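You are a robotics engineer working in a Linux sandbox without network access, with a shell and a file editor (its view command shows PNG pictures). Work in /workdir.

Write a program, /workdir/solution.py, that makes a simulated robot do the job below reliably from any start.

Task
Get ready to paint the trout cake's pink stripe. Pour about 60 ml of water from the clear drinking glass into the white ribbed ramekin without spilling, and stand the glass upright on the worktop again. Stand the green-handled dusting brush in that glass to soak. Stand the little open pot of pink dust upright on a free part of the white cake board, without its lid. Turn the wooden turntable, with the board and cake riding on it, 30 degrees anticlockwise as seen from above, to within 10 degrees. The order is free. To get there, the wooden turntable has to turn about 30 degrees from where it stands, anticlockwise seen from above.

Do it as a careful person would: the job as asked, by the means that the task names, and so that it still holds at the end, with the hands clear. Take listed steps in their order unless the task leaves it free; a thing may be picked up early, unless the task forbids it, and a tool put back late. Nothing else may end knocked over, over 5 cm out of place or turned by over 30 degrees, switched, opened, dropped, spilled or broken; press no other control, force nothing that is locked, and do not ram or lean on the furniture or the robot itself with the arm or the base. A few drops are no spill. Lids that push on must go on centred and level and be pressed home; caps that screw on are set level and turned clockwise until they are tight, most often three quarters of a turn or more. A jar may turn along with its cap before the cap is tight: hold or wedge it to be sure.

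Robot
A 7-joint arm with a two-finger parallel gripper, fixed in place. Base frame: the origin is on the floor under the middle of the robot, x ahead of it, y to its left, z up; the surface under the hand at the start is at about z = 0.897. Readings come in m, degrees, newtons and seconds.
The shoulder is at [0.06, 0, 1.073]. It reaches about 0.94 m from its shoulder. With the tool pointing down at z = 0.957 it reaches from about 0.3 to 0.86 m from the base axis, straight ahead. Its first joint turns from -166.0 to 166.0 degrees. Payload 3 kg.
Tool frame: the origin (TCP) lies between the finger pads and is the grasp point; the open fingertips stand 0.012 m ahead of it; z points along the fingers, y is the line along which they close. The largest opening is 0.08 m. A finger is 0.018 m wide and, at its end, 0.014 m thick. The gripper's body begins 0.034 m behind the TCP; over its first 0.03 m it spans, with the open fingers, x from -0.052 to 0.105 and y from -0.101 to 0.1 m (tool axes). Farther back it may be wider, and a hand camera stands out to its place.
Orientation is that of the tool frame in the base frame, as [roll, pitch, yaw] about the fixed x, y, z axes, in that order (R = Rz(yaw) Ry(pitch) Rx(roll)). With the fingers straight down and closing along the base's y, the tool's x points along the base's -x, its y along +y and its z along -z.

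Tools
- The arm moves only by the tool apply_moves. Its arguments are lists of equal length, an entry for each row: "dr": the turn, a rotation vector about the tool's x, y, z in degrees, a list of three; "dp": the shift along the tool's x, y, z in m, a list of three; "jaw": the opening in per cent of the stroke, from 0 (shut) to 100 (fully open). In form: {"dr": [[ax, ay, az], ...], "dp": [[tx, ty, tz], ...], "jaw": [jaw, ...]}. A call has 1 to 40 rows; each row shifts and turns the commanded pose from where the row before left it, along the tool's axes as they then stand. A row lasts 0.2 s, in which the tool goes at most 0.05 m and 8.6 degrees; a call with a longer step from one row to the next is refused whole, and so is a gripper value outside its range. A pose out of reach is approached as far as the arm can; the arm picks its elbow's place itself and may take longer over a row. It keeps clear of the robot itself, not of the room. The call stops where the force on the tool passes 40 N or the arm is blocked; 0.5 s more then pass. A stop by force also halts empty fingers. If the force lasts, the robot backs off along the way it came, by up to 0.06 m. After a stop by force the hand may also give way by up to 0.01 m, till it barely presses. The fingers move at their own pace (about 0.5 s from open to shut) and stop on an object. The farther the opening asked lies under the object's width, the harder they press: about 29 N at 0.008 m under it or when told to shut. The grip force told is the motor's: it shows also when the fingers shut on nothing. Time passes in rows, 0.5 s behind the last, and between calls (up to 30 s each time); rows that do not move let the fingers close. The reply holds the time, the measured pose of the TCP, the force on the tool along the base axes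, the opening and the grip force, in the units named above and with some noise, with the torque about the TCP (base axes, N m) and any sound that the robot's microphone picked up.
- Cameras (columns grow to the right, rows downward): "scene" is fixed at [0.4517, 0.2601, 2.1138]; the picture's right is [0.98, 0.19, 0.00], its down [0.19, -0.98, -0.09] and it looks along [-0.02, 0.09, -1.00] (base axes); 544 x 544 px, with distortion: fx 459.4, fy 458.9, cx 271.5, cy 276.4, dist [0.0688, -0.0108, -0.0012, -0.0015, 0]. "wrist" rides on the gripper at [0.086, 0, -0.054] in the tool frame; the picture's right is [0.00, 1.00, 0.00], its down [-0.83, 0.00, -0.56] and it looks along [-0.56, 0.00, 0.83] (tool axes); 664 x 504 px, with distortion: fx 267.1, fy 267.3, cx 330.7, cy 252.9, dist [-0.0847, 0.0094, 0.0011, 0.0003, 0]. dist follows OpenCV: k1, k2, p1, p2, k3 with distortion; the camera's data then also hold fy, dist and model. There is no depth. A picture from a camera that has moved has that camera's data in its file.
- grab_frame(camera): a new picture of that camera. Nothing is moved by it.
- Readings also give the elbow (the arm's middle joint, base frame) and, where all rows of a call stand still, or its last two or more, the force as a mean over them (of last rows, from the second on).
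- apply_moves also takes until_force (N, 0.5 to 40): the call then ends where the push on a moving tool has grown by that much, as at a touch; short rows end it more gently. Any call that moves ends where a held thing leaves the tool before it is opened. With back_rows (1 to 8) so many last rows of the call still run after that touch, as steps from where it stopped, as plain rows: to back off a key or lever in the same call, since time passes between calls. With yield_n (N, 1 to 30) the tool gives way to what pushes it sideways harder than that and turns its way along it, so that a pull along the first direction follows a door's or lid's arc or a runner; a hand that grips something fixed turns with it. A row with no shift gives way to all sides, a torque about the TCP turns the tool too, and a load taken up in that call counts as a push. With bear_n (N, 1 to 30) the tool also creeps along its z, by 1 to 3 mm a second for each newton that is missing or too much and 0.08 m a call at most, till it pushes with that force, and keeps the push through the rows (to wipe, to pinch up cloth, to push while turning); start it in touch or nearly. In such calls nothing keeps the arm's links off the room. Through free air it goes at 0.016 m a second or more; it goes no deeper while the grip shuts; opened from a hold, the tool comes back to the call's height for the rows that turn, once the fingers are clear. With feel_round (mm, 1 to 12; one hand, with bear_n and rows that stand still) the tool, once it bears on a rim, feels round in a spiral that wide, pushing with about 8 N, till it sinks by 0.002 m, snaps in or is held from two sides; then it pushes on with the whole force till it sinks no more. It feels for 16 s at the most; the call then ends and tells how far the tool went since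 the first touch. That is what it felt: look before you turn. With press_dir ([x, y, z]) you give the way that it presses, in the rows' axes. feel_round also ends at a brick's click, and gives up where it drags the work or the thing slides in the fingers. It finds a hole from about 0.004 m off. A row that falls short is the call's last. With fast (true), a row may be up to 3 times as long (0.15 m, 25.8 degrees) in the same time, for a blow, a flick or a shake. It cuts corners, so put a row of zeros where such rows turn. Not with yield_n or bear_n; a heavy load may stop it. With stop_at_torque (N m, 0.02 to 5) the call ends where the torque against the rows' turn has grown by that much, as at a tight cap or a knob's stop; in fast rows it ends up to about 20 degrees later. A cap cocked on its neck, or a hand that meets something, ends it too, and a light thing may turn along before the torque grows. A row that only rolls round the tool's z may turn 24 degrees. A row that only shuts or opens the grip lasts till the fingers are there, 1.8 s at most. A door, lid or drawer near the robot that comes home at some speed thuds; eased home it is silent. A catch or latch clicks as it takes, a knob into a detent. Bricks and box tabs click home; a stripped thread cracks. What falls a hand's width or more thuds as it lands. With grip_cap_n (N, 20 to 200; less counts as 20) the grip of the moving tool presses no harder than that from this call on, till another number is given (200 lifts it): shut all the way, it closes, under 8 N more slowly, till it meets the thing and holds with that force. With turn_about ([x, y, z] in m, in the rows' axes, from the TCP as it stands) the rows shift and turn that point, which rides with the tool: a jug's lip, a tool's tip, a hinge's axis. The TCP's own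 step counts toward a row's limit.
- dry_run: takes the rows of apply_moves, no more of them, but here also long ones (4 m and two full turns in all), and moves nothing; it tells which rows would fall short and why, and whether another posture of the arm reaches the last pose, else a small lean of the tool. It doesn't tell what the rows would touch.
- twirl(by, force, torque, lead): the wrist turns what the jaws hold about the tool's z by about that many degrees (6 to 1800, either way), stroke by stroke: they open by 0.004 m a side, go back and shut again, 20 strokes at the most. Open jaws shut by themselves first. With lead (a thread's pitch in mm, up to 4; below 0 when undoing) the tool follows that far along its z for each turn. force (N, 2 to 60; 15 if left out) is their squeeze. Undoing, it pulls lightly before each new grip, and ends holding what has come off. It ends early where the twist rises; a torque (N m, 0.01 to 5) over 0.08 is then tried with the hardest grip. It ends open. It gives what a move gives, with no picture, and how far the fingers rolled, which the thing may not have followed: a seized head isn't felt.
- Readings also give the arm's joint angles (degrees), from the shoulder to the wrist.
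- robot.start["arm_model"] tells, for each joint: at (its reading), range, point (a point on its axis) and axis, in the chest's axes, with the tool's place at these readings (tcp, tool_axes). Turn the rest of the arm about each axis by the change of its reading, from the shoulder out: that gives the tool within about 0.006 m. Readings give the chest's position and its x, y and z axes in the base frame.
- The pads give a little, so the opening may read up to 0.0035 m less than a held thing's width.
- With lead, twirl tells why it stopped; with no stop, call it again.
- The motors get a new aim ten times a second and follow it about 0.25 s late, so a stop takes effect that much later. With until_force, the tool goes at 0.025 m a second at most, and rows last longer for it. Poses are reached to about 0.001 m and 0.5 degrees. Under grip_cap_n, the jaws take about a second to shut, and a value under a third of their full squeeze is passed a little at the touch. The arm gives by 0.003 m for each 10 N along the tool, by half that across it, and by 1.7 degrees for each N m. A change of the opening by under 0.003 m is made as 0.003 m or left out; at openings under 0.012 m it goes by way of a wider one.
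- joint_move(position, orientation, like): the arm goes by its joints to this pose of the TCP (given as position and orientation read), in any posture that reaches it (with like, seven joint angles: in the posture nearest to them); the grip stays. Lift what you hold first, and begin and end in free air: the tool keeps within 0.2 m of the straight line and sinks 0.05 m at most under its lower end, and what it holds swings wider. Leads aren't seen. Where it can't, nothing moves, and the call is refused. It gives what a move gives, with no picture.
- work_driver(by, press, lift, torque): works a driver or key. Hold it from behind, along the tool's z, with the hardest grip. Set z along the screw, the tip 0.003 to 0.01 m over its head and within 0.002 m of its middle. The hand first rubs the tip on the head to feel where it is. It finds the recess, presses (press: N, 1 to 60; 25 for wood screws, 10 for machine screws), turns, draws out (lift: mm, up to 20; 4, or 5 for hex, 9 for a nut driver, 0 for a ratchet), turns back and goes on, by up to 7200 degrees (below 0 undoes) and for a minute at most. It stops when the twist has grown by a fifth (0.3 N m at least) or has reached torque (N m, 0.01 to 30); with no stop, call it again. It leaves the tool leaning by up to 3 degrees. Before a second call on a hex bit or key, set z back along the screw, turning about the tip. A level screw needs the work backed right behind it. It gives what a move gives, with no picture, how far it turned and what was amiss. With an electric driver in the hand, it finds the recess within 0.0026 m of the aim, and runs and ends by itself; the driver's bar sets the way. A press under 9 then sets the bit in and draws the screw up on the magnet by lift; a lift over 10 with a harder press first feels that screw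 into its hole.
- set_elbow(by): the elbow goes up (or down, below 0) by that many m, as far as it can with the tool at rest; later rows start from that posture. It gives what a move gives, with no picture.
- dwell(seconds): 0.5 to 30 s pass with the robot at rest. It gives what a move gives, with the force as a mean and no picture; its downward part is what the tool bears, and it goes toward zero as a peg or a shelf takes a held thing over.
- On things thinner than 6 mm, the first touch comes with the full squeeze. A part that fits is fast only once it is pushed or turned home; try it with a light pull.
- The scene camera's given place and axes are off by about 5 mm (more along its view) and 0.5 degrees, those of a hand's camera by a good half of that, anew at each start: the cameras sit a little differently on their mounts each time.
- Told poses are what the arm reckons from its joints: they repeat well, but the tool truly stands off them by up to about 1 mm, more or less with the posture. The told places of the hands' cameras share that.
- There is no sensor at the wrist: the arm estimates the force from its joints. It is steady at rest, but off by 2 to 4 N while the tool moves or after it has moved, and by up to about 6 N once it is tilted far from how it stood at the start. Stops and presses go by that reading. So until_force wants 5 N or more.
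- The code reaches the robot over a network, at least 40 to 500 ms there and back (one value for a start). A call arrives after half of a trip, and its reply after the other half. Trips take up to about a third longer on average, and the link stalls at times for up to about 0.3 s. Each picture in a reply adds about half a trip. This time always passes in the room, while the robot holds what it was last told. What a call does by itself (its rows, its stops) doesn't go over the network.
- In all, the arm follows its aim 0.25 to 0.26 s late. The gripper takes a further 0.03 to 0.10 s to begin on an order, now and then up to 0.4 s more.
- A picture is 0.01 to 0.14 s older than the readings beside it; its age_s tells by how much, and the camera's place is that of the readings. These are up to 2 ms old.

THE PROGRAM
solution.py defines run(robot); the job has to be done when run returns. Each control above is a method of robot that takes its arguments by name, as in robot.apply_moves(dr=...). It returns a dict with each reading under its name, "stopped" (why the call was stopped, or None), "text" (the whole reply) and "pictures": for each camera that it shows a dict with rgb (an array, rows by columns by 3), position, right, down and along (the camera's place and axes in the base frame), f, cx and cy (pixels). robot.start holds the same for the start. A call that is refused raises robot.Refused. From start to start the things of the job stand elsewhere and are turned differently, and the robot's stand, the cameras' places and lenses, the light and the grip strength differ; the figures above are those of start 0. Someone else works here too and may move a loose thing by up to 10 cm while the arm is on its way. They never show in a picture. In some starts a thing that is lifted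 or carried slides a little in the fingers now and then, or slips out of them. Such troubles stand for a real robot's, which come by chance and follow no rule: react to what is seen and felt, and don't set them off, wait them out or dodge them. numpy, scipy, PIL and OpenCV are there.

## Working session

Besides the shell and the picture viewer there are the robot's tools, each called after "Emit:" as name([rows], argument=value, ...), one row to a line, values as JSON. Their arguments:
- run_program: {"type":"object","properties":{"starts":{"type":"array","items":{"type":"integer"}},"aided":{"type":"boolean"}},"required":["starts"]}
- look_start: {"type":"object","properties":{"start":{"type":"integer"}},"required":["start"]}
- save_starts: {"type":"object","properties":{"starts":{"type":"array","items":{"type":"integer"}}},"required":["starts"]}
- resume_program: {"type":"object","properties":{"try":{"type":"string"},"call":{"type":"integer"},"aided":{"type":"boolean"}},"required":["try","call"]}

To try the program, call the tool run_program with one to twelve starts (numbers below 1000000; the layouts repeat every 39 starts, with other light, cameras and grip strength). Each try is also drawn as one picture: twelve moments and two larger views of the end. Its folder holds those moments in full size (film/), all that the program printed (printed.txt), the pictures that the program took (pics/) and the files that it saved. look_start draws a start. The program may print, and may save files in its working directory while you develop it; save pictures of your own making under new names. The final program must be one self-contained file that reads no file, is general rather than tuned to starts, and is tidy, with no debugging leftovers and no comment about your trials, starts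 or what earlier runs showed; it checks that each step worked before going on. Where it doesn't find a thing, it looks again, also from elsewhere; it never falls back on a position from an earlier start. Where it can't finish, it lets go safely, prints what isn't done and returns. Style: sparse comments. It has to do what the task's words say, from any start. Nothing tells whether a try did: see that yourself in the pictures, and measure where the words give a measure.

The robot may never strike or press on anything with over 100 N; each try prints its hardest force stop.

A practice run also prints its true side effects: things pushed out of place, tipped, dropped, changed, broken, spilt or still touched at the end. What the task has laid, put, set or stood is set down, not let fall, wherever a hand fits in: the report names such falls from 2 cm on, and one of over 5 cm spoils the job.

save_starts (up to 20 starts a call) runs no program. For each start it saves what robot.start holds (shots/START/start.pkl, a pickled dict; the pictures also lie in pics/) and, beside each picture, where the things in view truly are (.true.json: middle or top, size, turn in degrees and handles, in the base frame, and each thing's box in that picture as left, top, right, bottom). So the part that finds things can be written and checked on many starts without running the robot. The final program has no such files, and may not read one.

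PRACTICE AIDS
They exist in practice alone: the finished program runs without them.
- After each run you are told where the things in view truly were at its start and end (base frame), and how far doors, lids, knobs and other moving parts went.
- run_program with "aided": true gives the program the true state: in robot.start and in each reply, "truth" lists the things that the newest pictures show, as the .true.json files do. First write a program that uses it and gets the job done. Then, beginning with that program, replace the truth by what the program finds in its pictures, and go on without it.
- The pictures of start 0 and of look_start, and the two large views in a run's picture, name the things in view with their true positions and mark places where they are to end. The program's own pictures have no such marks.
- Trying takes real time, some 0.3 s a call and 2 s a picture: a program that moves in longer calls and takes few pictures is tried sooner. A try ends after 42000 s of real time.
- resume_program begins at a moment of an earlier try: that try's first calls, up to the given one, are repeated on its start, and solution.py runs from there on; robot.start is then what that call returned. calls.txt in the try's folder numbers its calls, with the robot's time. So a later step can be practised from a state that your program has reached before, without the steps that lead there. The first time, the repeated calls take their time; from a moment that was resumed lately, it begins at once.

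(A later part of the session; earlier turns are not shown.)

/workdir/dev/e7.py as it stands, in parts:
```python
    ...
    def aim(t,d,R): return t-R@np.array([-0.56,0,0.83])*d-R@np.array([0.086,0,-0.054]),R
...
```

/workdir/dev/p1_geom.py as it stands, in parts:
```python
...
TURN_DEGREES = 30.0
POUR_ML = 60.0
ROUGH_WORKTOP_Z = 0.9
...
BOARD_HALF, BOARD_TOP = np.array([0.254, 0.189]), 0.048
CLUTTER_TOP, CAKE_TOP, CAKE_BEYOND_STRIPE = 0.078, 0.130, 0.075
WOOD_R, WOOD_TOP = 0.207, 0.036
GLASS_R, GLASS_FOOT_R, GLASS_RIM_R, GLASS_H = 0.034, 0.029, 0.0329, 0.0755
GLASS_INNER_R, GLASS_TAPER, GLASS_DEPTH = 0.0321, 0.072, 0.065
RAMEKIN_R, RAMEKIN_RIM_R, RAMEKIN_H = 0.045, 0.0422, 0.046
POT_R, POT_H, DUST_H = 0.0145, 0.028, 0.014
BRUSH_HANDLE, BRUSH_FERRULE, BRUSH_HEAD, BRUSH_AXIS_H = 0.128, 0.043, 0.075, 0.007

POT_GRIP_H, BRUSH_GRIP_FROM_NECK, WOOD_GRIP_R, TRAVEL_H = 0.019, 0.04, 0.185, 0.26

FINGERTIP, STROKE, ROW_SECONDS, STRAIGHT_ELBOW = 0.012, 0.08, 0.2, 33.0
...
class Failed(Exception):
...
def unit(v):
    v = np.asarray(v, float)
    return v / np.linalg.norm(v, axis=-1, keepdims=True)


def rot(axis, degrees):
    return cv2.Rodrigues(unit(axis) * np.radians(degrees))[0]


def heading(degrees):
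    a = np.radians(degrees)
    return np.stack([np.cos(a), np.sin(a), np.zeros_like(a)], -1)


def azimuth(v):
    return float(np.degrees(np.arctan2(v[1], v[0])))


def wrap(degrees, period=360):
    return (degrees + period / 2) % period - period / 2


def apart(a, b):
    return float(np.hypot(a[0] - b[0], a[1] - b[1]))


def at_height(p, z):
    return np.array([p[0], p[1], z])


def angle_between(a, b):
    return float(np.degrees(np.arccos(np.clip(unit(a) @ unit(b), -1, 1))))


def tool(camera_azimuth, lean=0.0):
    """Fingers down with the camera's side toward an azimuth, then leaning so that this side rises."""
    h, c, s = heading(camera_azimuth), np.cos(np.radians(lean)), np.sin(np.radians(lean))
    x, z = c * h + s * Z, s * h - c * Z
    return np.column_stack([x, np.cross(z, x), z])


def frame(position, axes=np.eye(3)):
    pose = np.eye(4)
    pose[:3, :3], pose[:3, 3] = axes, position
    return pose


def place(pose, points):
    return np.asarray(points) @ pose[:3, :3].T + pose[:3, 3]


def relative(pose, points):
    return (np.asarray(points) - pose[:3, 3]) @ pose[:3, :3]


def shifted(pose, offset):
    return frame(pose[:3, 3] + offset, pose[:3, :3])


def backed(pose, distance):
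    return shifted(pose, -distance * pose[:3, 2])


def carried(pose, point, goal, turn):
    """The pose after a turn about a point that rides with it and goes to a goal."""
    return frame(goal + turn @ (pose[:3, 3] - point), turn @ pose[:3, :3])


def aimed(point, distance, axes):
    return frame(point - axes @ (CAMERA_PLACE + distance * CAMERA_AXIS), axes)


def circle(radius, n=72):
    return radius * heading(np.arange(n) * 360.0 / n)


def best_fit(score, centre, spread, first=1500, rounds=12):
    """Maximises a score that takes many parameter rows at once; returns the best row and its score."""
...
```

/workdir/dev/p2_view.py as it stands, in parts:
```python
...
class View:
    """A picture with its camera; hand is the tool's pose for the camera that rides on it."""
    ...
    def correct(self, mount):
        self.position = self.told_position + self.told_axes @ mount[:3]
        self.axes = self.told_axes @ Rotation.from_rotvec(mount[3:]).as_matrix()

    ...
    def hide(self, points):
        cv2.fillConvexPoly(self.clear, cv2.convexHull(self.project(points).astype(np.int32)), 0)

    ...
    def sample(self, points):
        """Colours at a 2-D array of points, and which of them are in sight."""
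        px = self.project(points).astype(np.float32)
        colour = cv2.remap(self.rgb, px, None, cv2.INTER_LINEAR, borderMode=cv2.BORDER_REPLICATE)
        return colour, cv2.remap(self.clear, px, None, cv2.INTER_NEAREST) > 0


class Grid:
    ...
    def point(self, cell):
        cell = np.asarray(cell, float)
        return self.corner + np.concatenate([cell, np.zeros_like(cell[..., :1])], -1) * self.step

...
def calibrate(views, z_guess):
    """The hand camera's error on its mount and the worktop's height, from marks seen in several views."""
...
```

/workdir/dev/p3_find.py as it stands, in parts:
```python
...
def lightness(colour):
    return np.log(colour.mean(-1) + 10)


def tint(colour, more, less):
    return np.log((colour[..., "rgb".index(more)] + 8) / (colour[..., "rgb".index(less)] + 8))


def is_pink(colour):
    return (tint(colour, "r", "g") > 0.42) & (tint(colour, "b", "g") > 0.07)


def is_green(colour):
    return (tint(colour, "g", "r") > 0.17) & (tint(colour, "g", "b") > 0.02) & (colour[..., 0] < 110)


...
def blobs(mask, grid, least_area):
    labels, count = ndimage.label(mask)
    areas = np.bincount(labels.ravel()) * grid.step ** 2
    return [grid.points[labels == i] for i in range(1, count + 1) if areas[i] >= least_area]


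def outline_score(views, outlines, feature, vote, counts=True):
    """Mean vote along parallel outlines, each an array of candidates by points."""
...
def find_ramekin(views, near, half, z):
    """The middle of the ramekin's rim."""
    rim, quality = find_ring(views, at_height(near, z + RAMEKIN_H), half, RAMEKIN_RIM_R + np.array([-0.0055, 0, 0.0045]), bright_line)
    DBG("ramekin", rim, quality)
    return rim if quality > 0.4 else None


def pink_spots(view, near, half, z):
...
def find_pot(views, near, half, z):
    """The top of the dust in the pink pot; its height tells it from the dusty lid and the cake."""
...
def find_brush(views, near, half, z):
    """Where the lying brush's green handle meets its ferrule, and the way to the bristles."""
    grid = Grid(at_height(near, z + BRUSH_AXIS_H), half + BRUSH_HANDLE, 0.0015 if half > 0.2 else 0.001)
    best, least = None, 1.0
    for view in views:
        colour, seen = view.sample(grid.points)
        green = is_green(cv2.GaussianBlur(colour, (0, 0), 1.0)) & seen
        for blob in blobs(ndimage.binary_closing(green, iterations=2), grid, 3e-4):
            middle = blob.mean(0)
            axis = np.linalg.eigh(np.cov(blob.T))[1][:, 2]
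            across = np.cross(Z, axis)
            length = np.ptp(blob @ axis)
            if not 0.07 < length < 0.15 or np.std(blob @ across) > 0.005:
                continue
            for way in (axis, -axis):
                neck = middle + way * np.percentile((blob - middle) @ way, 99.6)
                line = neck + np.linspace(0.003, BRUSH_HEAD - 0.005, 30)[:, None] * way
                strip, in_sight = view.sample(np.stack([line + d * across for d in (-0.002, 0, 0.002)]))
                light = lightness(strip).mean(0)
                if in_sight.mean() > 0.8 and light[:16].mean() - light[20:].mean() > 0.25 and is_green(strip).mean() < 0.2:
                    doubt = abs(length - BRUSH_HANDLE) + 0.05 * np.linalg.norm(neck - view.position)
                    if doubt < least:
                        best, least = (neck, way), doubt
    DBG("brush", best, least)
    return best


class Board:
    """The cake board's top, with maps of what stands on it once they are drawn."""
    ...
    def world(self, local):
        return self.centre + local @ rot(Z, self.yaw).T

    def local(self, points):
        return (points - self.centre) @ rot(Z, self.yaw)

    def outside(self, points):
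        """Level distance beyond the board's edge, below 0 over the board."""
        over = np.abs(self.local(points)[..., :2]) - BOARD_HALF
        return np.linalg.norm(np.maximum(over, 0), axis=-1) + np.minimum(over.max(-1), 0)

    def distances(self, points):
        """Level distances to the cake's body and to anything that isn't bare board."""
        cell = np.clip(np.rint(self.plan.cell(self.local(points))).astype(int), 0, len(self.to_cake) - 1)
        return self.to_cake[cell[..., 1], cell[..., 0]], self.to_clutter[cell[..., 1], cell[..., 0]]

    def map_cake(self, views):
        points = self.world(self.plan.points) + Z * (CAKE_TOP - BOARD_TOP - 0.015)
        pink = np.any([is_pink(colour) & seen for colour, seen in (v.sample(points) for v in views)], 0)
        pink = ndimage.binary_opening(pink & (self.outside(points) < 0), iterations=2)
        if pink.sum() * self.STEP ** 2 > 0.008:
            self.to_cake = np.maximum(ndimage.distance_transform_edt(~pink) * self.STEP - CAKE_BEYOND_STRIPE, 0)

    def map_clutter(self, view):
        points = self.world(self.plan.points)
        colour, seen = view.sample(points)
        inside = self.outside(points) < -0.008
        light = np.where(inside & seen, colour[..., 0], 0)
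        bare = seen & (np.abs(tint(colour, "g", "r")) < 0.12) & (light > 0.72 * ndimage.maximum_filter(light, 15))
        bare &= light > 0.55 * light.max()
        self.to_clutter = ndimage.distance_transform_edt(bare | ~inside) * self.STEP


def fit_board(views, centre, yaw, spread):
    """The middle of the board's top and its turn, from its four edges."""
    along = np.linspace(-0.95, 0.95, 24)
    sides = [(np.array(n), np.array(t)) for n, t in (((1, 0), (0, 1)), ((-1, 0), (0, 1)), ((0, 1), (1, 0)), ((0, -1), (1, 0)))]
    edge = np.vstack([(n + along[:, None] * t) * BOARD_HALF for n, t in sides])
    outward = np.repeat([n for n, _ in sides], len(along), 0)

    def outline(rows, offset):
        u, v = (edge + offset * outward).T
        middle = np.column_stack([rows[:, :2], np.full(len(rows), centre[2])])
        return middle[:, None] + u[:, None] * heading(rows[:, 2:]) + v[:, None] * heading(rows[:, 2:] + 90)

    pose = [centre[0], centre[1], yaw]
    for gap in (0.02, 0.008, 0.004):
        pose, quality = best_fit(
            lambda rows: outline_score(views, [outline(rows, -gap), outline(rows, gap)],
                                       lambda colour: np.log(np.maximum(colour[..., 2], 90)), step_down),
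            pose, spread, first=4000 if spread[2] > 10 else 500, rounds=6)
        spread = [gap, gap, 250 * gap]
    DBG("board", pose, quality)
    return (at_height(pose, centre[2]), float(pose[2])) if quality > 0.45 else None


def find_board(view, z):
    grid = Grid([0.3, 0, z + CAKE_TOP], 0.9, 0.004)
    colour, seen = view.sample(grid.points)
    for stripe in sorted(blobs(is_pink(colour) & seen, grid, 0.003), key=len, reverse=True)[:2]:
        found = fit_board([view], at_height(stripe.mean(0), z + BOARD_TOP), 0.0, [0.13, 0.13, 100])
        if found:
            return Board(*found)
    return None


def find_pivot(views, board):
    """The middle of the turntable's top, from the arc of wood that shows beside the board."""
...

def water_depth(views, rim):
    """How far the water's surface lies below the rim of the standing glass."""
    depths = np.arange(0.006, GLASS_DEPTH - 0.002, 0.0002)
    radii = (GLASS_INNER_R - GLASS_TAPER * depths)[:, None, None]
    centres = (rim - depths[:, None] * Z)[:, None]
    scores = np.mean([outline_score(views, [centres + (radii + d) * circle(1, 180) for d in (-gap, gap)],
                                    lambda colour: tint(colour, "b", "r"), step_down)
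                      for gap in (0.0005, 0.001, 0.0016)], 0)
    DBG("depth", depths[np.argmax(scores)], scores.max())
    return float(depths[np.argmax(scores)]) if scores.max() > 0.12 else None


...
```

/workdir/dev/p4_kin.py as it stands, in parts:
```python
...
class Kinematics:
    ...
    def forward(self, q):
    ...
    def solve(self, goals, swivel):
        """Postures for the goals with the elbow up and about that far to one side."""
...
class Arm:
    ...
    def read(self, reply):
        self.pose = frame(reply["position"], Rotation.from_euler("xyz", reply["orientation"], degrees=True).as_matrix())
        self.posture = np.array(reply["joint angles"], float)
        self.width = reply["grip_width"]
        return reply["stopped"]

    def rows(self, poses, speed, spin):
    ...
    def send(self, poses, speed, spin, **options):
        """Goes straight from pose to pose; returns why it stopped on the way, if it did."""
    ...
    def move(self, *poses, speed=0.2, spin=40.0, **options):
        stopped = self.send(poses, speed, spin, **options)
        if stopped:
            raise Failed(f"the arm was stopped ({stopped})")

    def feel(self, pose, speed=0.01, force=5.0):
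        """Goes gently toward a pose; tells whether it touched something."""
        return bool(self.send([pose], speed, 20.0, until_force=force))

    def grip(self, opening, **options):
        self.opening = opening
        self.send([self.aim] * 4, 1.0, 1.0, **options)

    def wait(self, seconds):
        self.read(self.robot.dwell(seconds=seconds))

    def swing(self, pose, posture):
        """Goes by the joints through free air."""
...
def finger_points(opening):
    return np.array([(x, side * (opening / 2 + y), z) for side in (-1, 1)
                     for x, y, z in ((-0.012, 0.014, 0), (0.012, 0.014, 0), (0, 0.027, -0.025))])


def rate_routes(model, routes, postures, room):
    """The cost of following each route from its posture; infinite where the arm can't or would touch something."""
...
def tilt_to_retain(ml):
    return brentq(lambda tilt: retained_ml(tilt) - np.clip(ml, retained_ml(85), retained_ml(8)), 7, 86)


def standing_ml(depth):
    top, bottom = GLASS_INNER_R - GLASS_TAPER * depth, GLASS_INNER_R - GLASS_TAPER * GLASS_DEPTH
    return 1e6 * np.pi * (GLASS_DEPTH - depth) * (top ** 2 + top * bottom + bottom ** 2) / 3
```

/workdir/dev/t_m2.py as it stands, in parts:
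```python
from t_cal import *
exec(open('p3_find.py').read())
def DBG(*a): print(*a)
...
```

```bash
cd /workdir/dev; python3 - <<'E'
s=open('p3_find.py').read()
i=s.index('def water_depth')
s=s[:i]+'''def fit_rim(view, rim, axis, spread):
    """The middle of the glass's rim in space, from one close view."""
    across = unit(np.cross(axis, [1, 0, 0]))
    ways = circle(1, 120) @ np.array([across, np.cross(axis, across), axis])
    for gap in (0.0025, 0.0014):
        rim, quality = best_fit(
            lambda rows: outline_score([view], [rows[:, None] + (GLASS_RIM_R + d) * ways for d in (-gap, 0, gap)],
                                       lambda colour: 0.25 * lightness(colour), dark_line),
            rim, [spread] * 3, first=3000 if spread > 0.002 else 300)
        spread = 0.002
    DBG("rim", rim, quality)
    return rim if quality > 0.2 else None


def water_score(view, centres, depths):
    radii = (GLASS_INNER_R - GLASS_TAPER * depths)[:, None, None]
    return np.mean([outline_score([view], [centres[:, None] + (radii + d) * circle(1, 180) for d in (-gap, gap)],
                                  lambda colour: tint(colour, "b", "r"), step_down)
                    for gap in (0.0005, 0.001, 0.0016)], 0)


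def water_depth(view, rim):
    """How far the water's surface lies below the rim of the standing glass."""
    depths = np.arange(0.006, GLASS_DEPTH - 0.002, 0.0002)
    scores = water_score(view, rim - depths[:, None] * Z, depths)
    DBG("depth", depths[np.argmax(scores)], scores.max())
    return float(depths[np.argmax(scores)]) if scores.max() > 0.1 else None


def fit_held_glass(view, rim, depth):
    """The rim's middle and the axis of a glass held about upright: the axis runs through the water's middle."""
    axis, spread = Z, 0.016
    for _ in range(3):
        rim = fit_rim(view, rim, axis, spread)
        if rim is None:
            return None
        slope, quality = best_fit(
            lambda rows: water_score(view, rim - depth * unit(np.column_stack([rows, np.ones(len(rows))])),
                                     np.full(len(rows), depth)), [0, 0], [0.4, 0.4], first=400, rounds=4)
        axis, spread = unit([*slope, 1]), 0.004
    DBG("held glass", rim, np.degrees(slope), quality)
    return rim, (axis if quality > 0.1 else Z)


def brush_stands_in(views, rim):
    """Whether a green handle leans out of the glass, seen alike from every view."""
    ways, slants = np.meshgrid(np.arange(0, 360, 2.0), np.radians(np.arange(20, 50, 1.0)))
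    outward, slants = heading(ways.ravel()), slants.reshape(-1, 1)
    along = np.sin(slants) * outward + np.cos(slants) * Z
    best = 0
    for skew in (-30, -15, 0, 15, 30):
        rests = rim + (GLASS_INNER_R - 0.006) * outward @ rot(Z, skew)
        lines = rests[:, None] + np.linspace(0.02, 0.09, 15)[:, None] * along[:, None]
        shares = [(is_green(colour) & seen).sum(1) / np.maximum(seen.sum(1), 8)
                  for colour, seen in (view.sample(lines) for view in views)]
        best = max(best, np.min(shares, 0).max())
    DBG("brush in glass", best)
    return best > 0.6


'''
s=s.replace('''def is_pink(colour):
    return (tint(colour, "r", "g") > 0.42) & (tint(colour, "b", "g") > 0.07)
''','''def is_pink(colour, strength=0.42):
    return (tint(colour, "r", "g") > strength) & (tint(colour, "b", "g") > strength / 6)
''')
s=s.replace("np.any([is_pink(colour) & seen for","np.any([is_pink(colour, 0.25) & seen for")
s=s.replace("blobs(is_pink(colour) & seen, grid, 0.003)","blobs(is_pink(colour, 0.25) & seen, grid, 0.003)")
s=s.replace('''Where the lying brush's green handle meets its ferrule, and the way to the bristles."""''','''Where the lying brush's green handle meets its ferrule, followed by the azimuth of the bristles."""''')
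old=s[s.index("                strip, in_sight = view.sample"):s.index('    DBG("brush", best')]
new='''                strip, in_sight = view.sample(np.stack([line + d * across for d in (-0.002, 0, 0.002)]))
                ferrule, bristles = strip[:, :16].mean((0, 1)), strip[:, 20:].mean((0, 1))
                DBG("brush head", None, lightness(ferrule) - lightness(bristles), tint(ferrule, "r", "b"), tint(bristles, "r", "g"))
                if (in_sight.mean() > 0.8 and lightness(ferrule) - lightness(bristles) > 0.2
                        and tint(ferrule, "r", "b") > 0.08 and tint(bristles, "r", "g") > 0.05):
                    doubt = abs(length - BRUSH_HANDLE) + 0.05 * np.linalg.norm(neck - view.position)
                    if doubt < least:
                        best, least = np.append(neck, azimuth(way)), doubt
'''
s=s.replace(old,new)
open('p3_find.py','w').write(s)
E
cat > p5_place.py <<'E'
# ---------------------------------------------------------------- looking and reaching

FINDERS = {"glass": find_glass, "ramekin": find_ramekin, "pot": find_pot, "brush": find_brush}
COLUMNS = {"glass": (GLASS_R, GLASS_H), "ramekin": (RAMEKIN_R, RAMEKIN_H), "pot": (POT_R, POT_H)}


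class Workplace:
    """What the robot has seen of the worktop, and how it looks and reaches there."""

    def __init__(self, robot):
        self.robot, self.arm = robot, Arm(robot)
        self.shoulder = self.arm.model.shoulder
        self.z, self.mount = ROUGH_WORKTOP_Z, None
        self.board = self.pivot = None
        self.things = {}

    def outward(self, point):
        return azimuth(point[:2] - self.shoulder[:2])

    def spot(self, degrees, radius):
        return at_height(self.shoulder + radius * heading(degrees), self.z)

    def lifted(self, pose, height):
        return frame(at_height(pose[:3, 3], self.z + height), pose[:3, :3])

    def raised(self, pose):
        """The pose brought above everything and well within reach."""
        p = pose[:3, 3]
        spot = self.spot(self.outward(p), np.clip(apart(p, self.shoulder), 0.42, 0.72))
        return frame(at_height(spot, max(p[2], self.z + TRAVEL_H)), pose[:3, :3])

    def room(self, points, body, ignore):
        """How far points are from the things; the first of them, the hand's body, also from the worktop's litter."""
        height = points[..., 2] - self.z
        rounds = [(self.shoulder, 0.1, self.shoulder[2] - self.z + 0.08)]
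        rounds += [(self.things[name], *size) for name, size in COLUMNS.items() if name in self.things and name != ignore]
        if self.pivot is not None:
            rounds.append((self.pivot, WOOD_R, WOOD_TOP))
        columns = [(np.linalg.norm(points[..., :2] - centre[:2], axis=-1) - radius, top) for centre, radius, top in rounds]
        if self.board:
            columns += zip((self.board.outside(points), *self.board.distances(points)), (BOARD_TOP, CAKE_TOP, CLUTTER_TOP))
        gaps = np.min([np.hypot(np.maximum(beside, 0), np.maximum(height - top, 0)) for beside, top in columns], 0)
        gaps[:, :body] = np.minimum(gaps[:, :body], height[:, :body] - LITTER_TOP)
        return gaps

    def rank(self, route, options, ignore=None, from_here=False):
        """The options that give a possible route, best first, each with the posture to begin in."""
        model, routes = self.arm.model, [route(*option) for option in options]
        firsts = np.array([next(iter(r.poses.values()))[0] for r in routes]).reshape(-1, 4, 4)
        beginnings = ([np.tile(self.arm.posture, (len(routes), 1))] if from_here
                      else [model.solve(firsts, swivel) for swivel in (0, -25, 25)])
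        costs = np.array([rate_routes(model, routes, q, lambda points, body: self.room(points, body, ignore))
                          + np.abs(q[:, 2]) / 300 for q in beginnings])
        ranked = [(options[i], beginnings[costs[:, i].argmin()][i])
                  for i in np.argsort(costs.min(0)) if np.isfinite(costs[:, i]).any()]
        DBG("rank", route.__name__, len(ranked), len(options), costs.min(), ranked[:1])
        if not ranked:
            raise Failed("the arm has no free way there")
        return ranked

    def set_out(self, route, options, ignore=None):
        """Picks the best route and swings to its beginning."""
        option, posture = self.rank(route, options, ignore)[0]
        self.rise()
        self.arm.swing(route(*option).poses["begin"][0], posture)
        return option

    def rise(self):
        if self.arm.aim[2, 3] < self.z + TRAVEL_H - 0.01:
            self.arm.move(self.raised(self.arm.aim))

    def look(self, pose=None):
        if pose is not None:
            self.arm.move(pose)
        self.arm.wait(0.5)
        view = View(self.robot.grab_frame(camera="wrist")["pictures"]["wrist"], self.arm.pose, self.arm.width)
        if self.mount is not None:
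            view.correct(self.mount)
        return view

    def look_at(self, point, side=180, lean=10, distance=0.38):
        """A view from high up, with the camera on the given side of the hand (0 is away from the robot)."""
        def view_route(turn, change):
            pose = self.raised(aimed(at_height(point, self.z), distance, tool(self.outward(point) + side + turn, lean + change)))
            return Route({"begin": [pose]}, finger_points(STROKE), abs(turn) / 30 + abs(change) / 10)

        self.set_out(view_route, list(itertools.product((0, -20, 20), (0, -10, -20, -30, 10, 20))))
        return self.look()

    def overview(self, picture=None):
        view = View(picture or self.robot.grab_frame(camera="scene")["pictures"]["scene"])
        joints = self.arm.model.forward(self.arm.posture[None])[2][0]
        ball = 0.075 * unit(list(itertools.product((-1, 1), repeat=3)))
        chain = [joints[1], joints[2], joints[3], joints[4], joints[6], place(self.arm.pose, -0.05 * Z)]
        for a, b in zip(chain, chain[1:]):
            view.hide(np.vstack([a + ball, b + ball]))
        return view

    def update(self, name, views, near, half):
        """Looks for a thing in the views and notes where it is; tells whether it was seen."""
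        if name == "glass":
            views = [self.without_white_things(view, near, half) for view in views]
        found = FINDERS[name](views, near[:3], half, self.z)
        if found is None or self.board and self.board.outside(found[:3]) < 0:
            return False
        self.things[name] = found
        return True

    def without_white_things(self, view, near, half):
        return view

    def hints(self, name):
        """Places to look for a thing, the likeliest first."""
        if name in self.things:
            yield self.things[name]
        middle, overview = self.spot(self.outward(self.arm.pose[:3, 3]), 0.5), self.overview()
        guesses = pink_spots(overview, middle, 0.9, self.z) if name == "pot" else [FINDERS[name]([overview], middle, 0.8, self.z)]
        for guess in guesses:
            if guess is not None and apart(guess, self.shoulder) < 1 and self.board.outside(guess[:3]) > 0.1:
                yield guess
        for turn in (0, -35, 35, -70, 70):
            yield self.spot(self.outward(middle) + turn, 0.6)

    def search(self, name):
        for near in self.hints(name):
            across = heading(self.outward(near) + 90)
            views = [self.look_at(near[:3] + shift * across) for shift in (-0.07, 0.07)]
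            if self.update(name, views, near, 0.35):
                return
        raise Failed(f"the {name} is not to be seen")

    def approach(self, name, route, options):
        """Goes to look at a thing from close by, planning anew until it is where the route has it."""
        if name not in self.things:
            self.search(name)
        for _ in range(5):
            option = self.set_out(route, options(), name)
            expected, planned = self.things[name], route(*option).poses
            views = [self.look(pose) for pose in planned["look"]]
            if not self.update(name, views, expected, 0.13):
                self.search(name)
                continue
            error = np.linalg.inv(planned["grasp"][0]) @ route(*option).poses["grasp"][0]
            DBG("approach", name, error[:3, 3])
            if np.linalg.norm(error[:3, 3]) < 0.012 and Rotation.from_matrix(error[:3, :3]).magnitude() < 0.15:
                self.arm.move(route(*option).poses["look"][-1])
                return option
        raise Failed(f"the {name} doesn't stay in its place")

    def survey(self):
        """Calibrates the hand's camera, measures the worktop's height and notes the things in view."""
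        first = self.overview(self.robot.start["pictures"]["scene"])
        self.board = find_board(first, self.z)
        ramekin = find_ramekin([first], self.spot(0, 0.4), 0.9, self.z)
        bearing = self.outward(self.arm.pose[:3, 3] if ramekin is None else ramekin)
        views = []
        for turn in (0, -25, 25):
            for shift, side, lean in ((12, 180, 10), (-12, 180, 10), (0, 270, 10), (-6, 0, 34)):
                views.append(self.look_at(self.spot(bearing + turn + shift, 0.62), side, lean))
            calibration = calibrate(views[-6:], self.z)
            if calibration:
                break
        else:
            raise Failed("the worktop can't be measured")
        self.mount, self.z = calibration
        for view in views:
            view.correct(self.mount)
        for name in ("ramekin", "glass", "pot", "brush"):
            self.update(name, views, self.spot(bearing, 0.6), 0.55)

    def see_board(self):
        for turn in (0, -40, 40):
            if self.board is None:
                self.look_at(self.spot(self.outward(self.arm.pose[:3, 3]) + turn, 0.5))
                self.board = find_board(self.overview(), self.z)
            if self.board is None:
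                continue
            centre = at_height(self.board.centre, self.z + BOARD_TOP)
            views = [self.look_at(self.spot(self.outward(centre) + shift, min(apart(centre, self.shoulder), 0.75)), 180, 20, 0.45)
                     for shift in (9, -9)]
            found = fit_board(views, centre, self.board.yaw, [0.06, 0.06, 40])
            self.board = Board(*found) if found else None
            self.pivot = find_pivot(views, self.board) if found else None
            if self.pivot is not None:
                self.board.map_cake(views)
                self.board.map_clutter(views)
                return views
        raise Failed("the cake board and the turntable are not to be seen")


E
cat > p6_job.py <<'E'
# ---------------------------------------------------------------- the job

class Job(Workplace):
    def __init__(self, robot):
        super().__init__(robot)
        self.first_yaw = self.first_ml = None
        self.put_back = None

    def take(self, name, least, most, force=200):
        """Shuts the fingers on a thing and checks its width."""
        arm = self.arm
        self.put_back = (arm.aim, arm.opening)
        arm.grip(0, grip_cap_n=force)
        DBG("take", name, arm.width)
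        if not least < arm.width < most:
            self.let_go()
            raise Failed(f"the fingers missed the {name}")

    def carry(self, name, *poses, speed=0.09, spin=25.0):
        width = self.arm.width
        stopped = self.arm.send(poses, speed, spin)
        if self.arm.width < 0.4 * width:
            self.things[name][:2] = self.arm.pose[:2, 3]
            self.put_back = None
            raise Failed(f"the {name} slipped out of the fingers")
        if stopped:
            raise Failed(f"the arm was stopped ({stopped})")

    def lower(self, pose):
        """Lowers what is held until it stands."""
        self.arm.feel(shifted(pose, 0.006 * Z), speed=0.025) or self.arm.feel(shifted(pose, -0.012 * Z), speed=0.005)
        DBG("lower", self.arm.pose[2, 3] - pose[2, 3])

    def let_go(self):
        self.arm.grip(self.put_back[1], grip_cap_n=200)
        self.put_back = None

    def withdraw(self):
        """Puts back what is held and takes the hand out of the way."""
        arm = self.arm
        if self.put_back:
            pose = self.put_back[0]
            if apart(arm.aim[:3, 3], pose[:3, 3]) > 0.02:
                height = max(arm.aim[2, 3] - self.z, 0.22)
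                arm.move(self.lifted(arm.aim, height), self.lifted(backed(pose, 0.1), height), speed=0.08, spin=20)
            arm.move(shifted(pose, 0.03 * Z), speed=0.06)
            self.lower(pose)
            self.let_go()
        if arm.aim[2, 3] < self.z + 0.15:
            arm.move(shifted(backed(arm.aim, 0.05), 0.02 * Z), speed=0.06)
        self.rise()

    # The turntable

    def turn_table(self):
        for _ in range(3):
            self.see_board()
            if self.first_yaw is None:
                self.first_yaw = self.board.yaw
            rest = TURN_DEGREES - wrap(self.board.yaw - self.first_yaw, 180)
            DBG("rest", rest)
            if abs(rest) < 4:
                return
            self.drag_rim(rest)
        raise Failed("the turntable doesn't follow")

    def drag_rim(self, degrees):
        """Turns the turntable with the shut fingertips on the wood that shows beside the board."""
        arm, pivot = self.arm, self.pivot
        widest = float(np.argmax(self.board.outside(pivot + circle(WOOD_GRIP_R, 360))))

        def on_rim(angle, facing, lean):
            return frame(pivot + WOOD_GRIP_R * heading(angle) + FINGERTIP * Z, tool(angle + facing, lean))

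        def drag_route(offset, facing, lean):
            touch, end = (on_rim(widest + offset + turn, facing, lean) for turn in (0, degrees))
            poses = {"begin": [self.raised(touch)], "down": [shifted(touch, 0.12 * Z), shifted(touch, 0.015 * Z)],
                     "touch": [touch], "end": [shifted(touch, 0.12 * Z), shifted(end, 0.12 * Z), self.raised(end)]}
            return Route(poses, finger_points(0), abs(offset) / 30 + abs(lean) / 10)

        offset, facing, lean = self.set_out(drag_route, list(itertools.product((0, -12, 12), (0, 180, -15, 15), (0, -8, 8))))
        poses = drag_route(offset, facing, lean).poses
        arm.opening = 0
        arm.move(*poses["down"], speed=0.12)
        touched = arm.feel(shifted(poses["touch"][0], -0.008 * Z), speed=0.005, force=6)
        height = arm.pose[2, 3] - poses["touch"][0][2, 3]
        DBG("wood", touched, height)
        if not touched or abs(height) > 0.007:
            raise Failed("the fingertips missed the turntable")
        turns = np.linspace(0, degrees, int(abs(degrees)) + 2)[1:]
        arm.move(*[shifted(on_rim(widest + offset + turn, facing, lean), height * Z) for turn in turns], bear_n=10)
        arm.move(shifted(arm.aim, 0.12 * Z), speed=0.1)
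        self.board = Board(pivot + rot(Z, degrees) @ (self.board.centre - pivot), self.board.yaw + degrees)

    # The pot

    def free_spots(self):
        """Bare places on the board, well apart, each with the room around it."""
        points = self.board.world(self.board.plan.points).reshape(-1, 3)
        room = np.minimum(-self.board.outside(points), np.min(self.board.distances(points), 0))
        spots = []
        while room.max() > POT_R + 0.012 and len(spots) < 8:
            spots.append((points[room.argmax()], room.max()))
            room[np.linalg.norm(points - spots[-1][0], axis=1) < 0.075] = 0
        DBG("spots", [(self.board.local(p)[:2], r) for p, r in spots])
        return spots

    def pot_route(self, lean, facing, spot, arrival, height):
        foot, (goal, room) = at_height(self.things["pot"], self.z), spot
        grasp = frame(foot + POT_GRIP_H * Z, tool(self.outward(foot) + facing, lean))
        goal = frame(goal + POT_GRIP_H * Z, tool(self.outward(goal) + arrival, lean))
        leave = shifted(backed(goal, 0.05), 0.02 * Z)
        poses = {"begin": [self.raised(backed(grasp, 0.2))], "look": [backed(grasp, 0.2), backed(grasp, 0.06)],
                 "grasp": [grasp], "lift": [shifted(grasp, 0.02 * Z)],
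                 "carry": [self.lifted(backed(grasp, 0.03), height), self.lifted(goal, height), shifted(goal, 0.045 * Z)],
                 "goal": [goal], "leave": [leave, self.raised(leave)]}
        cost = 40 * max(0.045 - room, 0) + 5 * height + abs(lean - 20) / 100
        return Route(poses, finger_points(POT_OPENING), cost)

    def pot_is_on_board(self):
        near = self.things.get("pot")
        if near is None or self.board.outside(near) > 0:
            return False
        across = heading(self.outward(near) + 90)
        views = [self.look_at(near + shift * across, lean=25, distance=0.33) for shift in (-0.05, 0.05)]
        found = find_pot(views, near, 0.06, self.z + BOARD_TOP)
        return found is not None and self.board.outside(found) < -POT_R

    def move_pot(self):
        arm = self.arm
        if self.pivot is None:
            self.see_board()
        if self.pot_is_on_board():
            return
        sides = (0, 15, -30, -60, -90, -135, 180, 135, 90)
        arm.opening = POT_OPENING
        option = self.approach("pot", self.pot_route, lambda: list(
            itertools.product((5, 20, 35), sides, self.free_spots(), sides, (0.125, 0.19))))
        poses = self.pot_route(*option).poses
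        if arm.feel(poses["grasp"][0], speed=0.025, force=7):
            raise Failed("the fingers met something beside the pot")
        self.take("pot", 2 * POT_R - 0.005, 2 * POT_R + 0.003, force=20)
        self.carry("pot", *poses["lift"], speed=0.04)
        self.carry("pot", *poses["carry"], speed=0.12)
        self.lower(poses["goal"][0])
        self.things["pot"] = arm.pose[:3, 3].copy()
        self.let_go()
        self.withdraw()
        if not self.pot_is_on_board():
            raise Failed("the pot isn't seen standing on the board")

    # The water

    def pouring_poses(self, hold, way, side, tilts, flow):
        """Tool poses that tilt the glass about its lip, as low over the ramekin as its side allows."""
        bowl = self.things["ramekin"]
        way += self.outward(bowl)
        toward, upright = heading(way), frame(np.zeros(3), rot(Z, way + side)) @ hold
        poses = []
        for tilt in tilts:
            beyond, steep = np.interp(tilt, flow, [0.012, -0.005]), np.radians(tilt + 4)
            height = min(GLASS_H * np.cos(steep) + 0.007, (beyond + RAMEKIN_R) / np.tan(steep) + 0.007 / np.sin(steep))
            lip = bowl + beyond * toward + (height + np.interp(tilt, [0, 20], [0.01, 0])) * Z
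            poses.append(carried(upright, GLASS_R * toward, lip, rot(np.cross(Z, toward), tilt)))
        return poses

    def pour_route(self, hold, way, side, flow, stand=None):
        tilted = self.pouring_poses(hold, way, side, np.linspace(0, flow[1] + 2, 6), flow)
        ready = shifted(tilted[0], -0.07 * heading(way + self.outward(self.things["ramekin"])))
        poses = {"ready": [ready], "pour": tilted + tilted[-2::-2] + [ready]}
        if stand is not None:
            leave = shifted(backed(stand, 0.05), 0.02 * Z)
            poses |= {"back": [shifted(stand, GLASS_LIFT * Z)], "leave": [stand, leave, self.raised(leave)]}
        glass = np.vstack([circle(GLASS_R, 6), circle(GLASS_FOOT_R, 6) - GLASS_H * Z])
        lean = angle_between(hold[:3, 2], -Z)
        cost = ((lean - 35) / 20) ** 2 + (max(abs(side) - 15 - 0.7 * lean, 0) / 20) ** 2
        return Route(poses, np.vstack([finger_points(STROKE), relative(hold, glass)]), cost)

    def glass_route(self, facing, hold, way, side, flow):
        rim = self.things["glass"]
        grasp = frame(rim, rot(Z, self.outward(rim) + facing)) @ hold
        pour = self.pour_route(hold, way, side, flow, grasp)
        poses = {"begin": [self.raised(backed(grasp, 0.1))], "look": [backed(grasp, 0.085)], "grasp": [grasp],
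                 "lift": [shifted(grasp, GLASS_LIFT * Z)]}
        return pour._replace(poses=poses | pour.poses)

    def glass_options(self):
        holds = []
        for lean in np.radians([15, 25, 35, 45]):
            depth = min((0.031 - 0.032 * np.sin(lean)) / np.cos(lean), 0.02)
            holds.append(frame([-0.002, 0, -depth], tool(0, np.degrees(lean))))
        pours = self.rank(self.pour_route, list(itertools.product(holds, POUR_WAYS, POUR_SIDES, [(40, 66)])), "glass")
        best = [option for hold in holds for option in [o for o, _ in pours if o[0] is hold][:10]]
        return [(facing, *option) for facing in (20, 0, -20, -40, -65, -90, -120, 90, 120) for option in best]

    def measure_water(self):
        """The water's depth below the rim, with the open fingers around the standing glass."""
        view = self.look()
        rim = fit_rim(view, self.things["glass"], Z, 0.008)
        if rim is None or apart(rim, self.things["glass"]) > 0.006:
            raise Failed("the glass doesn't stand between the fingers")
        depth = water_depth(view, rim)
        if depth is None:
            raise Failed("the water's level can't be seen")
        DBG("water", standing_ml(depth), rim - self.things["glass"])
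        return rim, depth

    def pour_water(self):
        arm = self.arm
        if "ramekin" not in self.things:
            self.search("ramekin")
        arm.opening = STROKE
        option = self.approach("glass", self.glass_route, self.glass_options)
        if arm.feel(self.glass_route(*option).poses["grasp"][0], speed=0.025, force=7):
            raise Failed("the fingers met something beside the glass")
        for _ in range(3):
            rim, depth = self.measure_water()
            self.first_ml = self.first_ml or standing_ml(depth)
            poured = self.first_ml - standing_ml(depth)
            if poured > POUR_ML - 10:
                self.withdraw()
                return
            self.pour_once(rim, depth)
        raise Failed(f"only {poured:.0f} ml came out")

    def pour_once(self, rim, depth):
        arm = self.arm
        flow = tilt_to_retain(standing_ml(depth)), tilt_to_retain(self.first_ml - POUR_ML)
        hold = np.linalg.inv(frame(self.things["glass"], rot(Z, azimuth(arm.aim[:3, 0])))) @ arm.aim
        aside = self.away_from_brush()
        stand = shifted(arm.aim, aside)
        self.take("glass", 2 * GLASS_R - 0.007, 2 * GLASS_R + 0.003)
        self.carry("glass", shifted(stand, 0.012 * Z), speed=0.03)
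        self.carry("glass", shifted(stand, GLASS_LIFT * Z), speed=0.06)
        self.put_back = (stand, STROKE)
        self.things["glass"] = self.things["glass"] + aside

        for _ in range(4):
            options = list(itertools.product([hold], POUR_WAYS, POUR_SIDES, [flow], [stand]))
            option = self.rank(self.pour_route, options, "glass", from_here=True)[0][0]
            expected, ready = self.things["ramekin"], self.pour_route(*option).poses["ready"][0]
            self.carry("glass", ready)
            view = self.look()
            held = fit_held_glass(view, place(arm.pose @ np.linalg.inv(hold), np.zeros(3)), depth)
            DBG("slide", held and held[0] - place(arm.pose @ np.linalg.inv(hold), np.zeros(3)))
            if not (self.update("ramekin", [view], expected, 0.13) or self.update("ramekin", [self.overview()], expected, 0.15)):
                raise Failed("the ramekin is not to be seen")
            if apart(expected, self.things["ramekin"]) < 0.012:
                break
        else:
            raise Failed("the ramekin doesn't stay in its place")

        def tilted(tilts):
            return self.pouring_poses(*option[:3], tilts, flow)

        # A brisk tilt and a quick return keep the water from running down the glass.
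        begin = max(flow[0] - 20, 5)
        down = np.linspace(begin, flow[1], int((flow[1] - begin) / (POUR_RATE * ROW_SECONDS)) + 1)[1:]
        up = np.maximum(flow[1] - np.array([0, 0, 0, 0, 4, 11, 19, 27, 34, 39, 42]), 0)
        self.carry("glass", *tilted([0, begin / 2, begin]), speed=0.06, spin=15)
        try:
            self.carry("glass", *tilted([*down, *up]), speed=0.245, spin=42.5)
            arm.wait(2)
        finally:
            self.carry("glass", *tilted([up[-1] / 2, 0]), ready, speed=0.06, spin=15)
        self.carry("glass", shifted(stand, GLASS_LIFT * Z), shifted(stand, 0.025 * Z))
        self.lower(stand)
        self.let_go()
        arm.wait(1)

    def away_from_brush(self):
        """A small shift that keeps the glass's foot off the brush when it is set down again."""
        if "brush" not in self.things:
            return np.zeros(3)
        brush = self.things["brush"]
        offset, way = at_height(self.things["glass"] - brush[:3], 0), heading(brush[3])
        offset -= way * np.clip(offset @ way, -BRUSH_HANDLE, BRUSH_HEAD)
        return unit(offset) * np.clip(GLASS_FOOT_R + 0.012 - np.linalg.norm(offset), 0, 0.01)

    # The brush

    def dipping_poses(self, hold, side):
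        """Tool poses that bring the bristles from above the glass to the far side of its bottom."""
        foot = at_height(self.things["glass"], self.z)
        way = self.outward(foot) + side
        return [frame(foot + beyond * heading(way) + height * Z, rot(Z, way) @ rot([0, 1, 0], 90 - slant)) @ hold
                for beyond, height, slant in ((0, 0.115, 24), (0, 0.075, 24), (0.006, 0.04, 24), (0.015, 0.015, 28))]

    def dip_route(self, hold, side):
        above, *down = self.dipping_poses(hold, side)
        leave = shifted(backed(down[-1], 0.05), 0.02 * Z)
        return Route({"above": [above], "down": down, "leave": [leave, self.raised(leave)]}, finger_points(BRUSH_OPENING), 0)

    def brush_route(self, lean, side):
        brush = self.things["brush"]
        tip = frame(brush[:3] + BRUSH_HEAD * heading(brush[3]) + 0.003 * Z, rot(Z, brush[3]))
        hold = frame([-BRUSH_HEAD - BRUSH_GRIP_FROM_NECK, 0, 0.004], tool(0, lean))
        grasp, dip = tip @ hold, self.dip_route(hold, side)
        poses = {"begin": [self.raised(grasp)], "look": [shifted(grasp, 0.1 * Z)], "grasp": [grasp],
                 "lift": [shifted(grasp, 0.17 * Z)]}
        return Route(poses | dip.poses, dip.load, abs(lean - 6) / 30)

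    def brush_is_in_glass(self):
        glass = self.things["glass"]
        across = heading(self.outward(glass) + 90)
        views = [self.look_at(glass + shift * across, lean=25, distance=0.42) for shift in (-0.06, 0.06)]
        return self.update("glass", views, glass, 0.13) and brush_stands_in(views, self.things["glass"])

    def soak_brush(self):
        arm = self.arm
        if "glass" not in self.things:
            self.search("glass")
        arm.opening = BRUSH_OPENING
        sides = range(0, 360, 20)
        option = self.approach("brush", self.brush_route, lambda: list(itertools.product((6, 0, 12, -10, 20), sides)))
        poses = self.brush_route(*option).poses
        grasp, brush = poses["grasp"][0], self.things["brush"]
        arm.move(shifted(grasp, 0.03 * Z), speed=0.08)
        self.lower(grasp)
        if abs(arm.pose[2, 3] - grasp[2, 3]) > 0.006:
            raise Failed("the fingers met something beside the brush")
        arm.move(shifted(arm.aim, 0.0015 * Z))
        tip = frame(brush[:3] + BRUSH_HEAD * heading(brush[3]) + 0.003 * Z, rot(Z, brush[3]))
        hold = np.linalg.inv(tip) @ grasp
        self.take("brush", 0.005, 0.013)
        self.carry("brush", shifted(grasp, 0.02 * Z), speed=0.04)
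        self.carry("brush", *poses["lift"], *poses["above"])
        self.look()
        self.carry("brush", *poses["down"], speed=0.035)
        self.look()
        self.let_go()
        self.withdraw()
        if not self.brush_is_in_glass():
            raise Failed("the brush isn't seen standing in the glass")


def run(robot):
    job = Job(robot)
    steps = {"turn the turntable": job.turn_table, "stand the pink dust on the board": job.move_pot,
             "pour the water": job.pour_water, "stand the brush in the glass": job.soak_brush}
    troubles = dict.fromkeys(steps, "not begun")
    try:
        job.survey()
        for name, step in steps.items():
            for _ in range(4):
                try:
                    step()
                    del troubles[name]
                    break
                except (Failed, robot.Refused) as trouble:
                    DBG("trouble", name, str(trouble))
                    troubles[name] = trouble
                    job.withdraw()
    except (Failed, robot.Refused) as trouble:
        print(f"Stopped: {trouble}")
    for name, trouble in troubles.items():
        print(f"Not done: {name} ({trouble})")
    if not troubles:
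        print("All done.")
E
python3 - <<'E'
s=open('/workdir/dev/p1_geom.py').read()
s=s.replace("POT_GRIP_H, BRUSH_GRIP_FROM_NECK, WOOD_GRIP_R, TRAVEL_H = 0.019, 0.04, 0.185, 0.26\n","""LITTER_TOP = 0.014

POT_GRIP_H, POT_OPENING = 0.019, 0.044
BRUSH_GRIP_FROM_NECK, BRUSH_OPENING = 0.04, 0.03
WOOD_GRIP_R, GLASS_LIFT, TRAVEL_H = 0.185, 0.063, 0.27
POUR_RATE = 18.0
POUR_WAYS, POUR_SIDES = range(-180, 180, 15), (-65, -52, -40, -25, 25, 40, 52, 65)
""").replace("0.075, 0.007\n\nLITTER","0.075, 0.007\nLITTER")
open('/workdir/dev/p1_geom.py','w').write(s)
s=open('/workdir/dev/p3_find.py').read()
old=s[s.index("    def map_clutter"):s.index("def fit_board")]
new='''    def map_clutter(self, views):
        points = self.world(self.plan.points)
        inside = self.outside(points) < -0.008
        bare, covered = ~inside, np.zeros_like(inside)
        for view in views:
            colour, seen = view.sample(points)
            light = np.where(inside & seen, colour[..., 0], 0)
            white = (np.abs(tint(colour, "g", "r")) < 0.12) & (light > 0.72 * ndimage.maximum_filter(light, 15))
            white &= light > 0.55 * light.max()
            bare, covered = bare | white, covered | (inside & seen & ~white)
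        self.to_clutter = ndimage.distance_transform_edt(bare & ~covered) * self.STEP


'''
s=s.replace(old,new)
open('/workdir/dev/p3_find.py','w').write(s)
E
python3 --version; cat /workdir/runs/012_start5/calls.txt | head -8
```

```text
Python 3.13.15
1 2.1 s joint_move
2 3.8 s apply_moves
3 4.0 s grab_frame
4 6.5 s joint_move
5 8.2 s apply_moves
6 8.3 s grab_frame
7 11.5 s joint_move
8 12.4 s apply_moves
```

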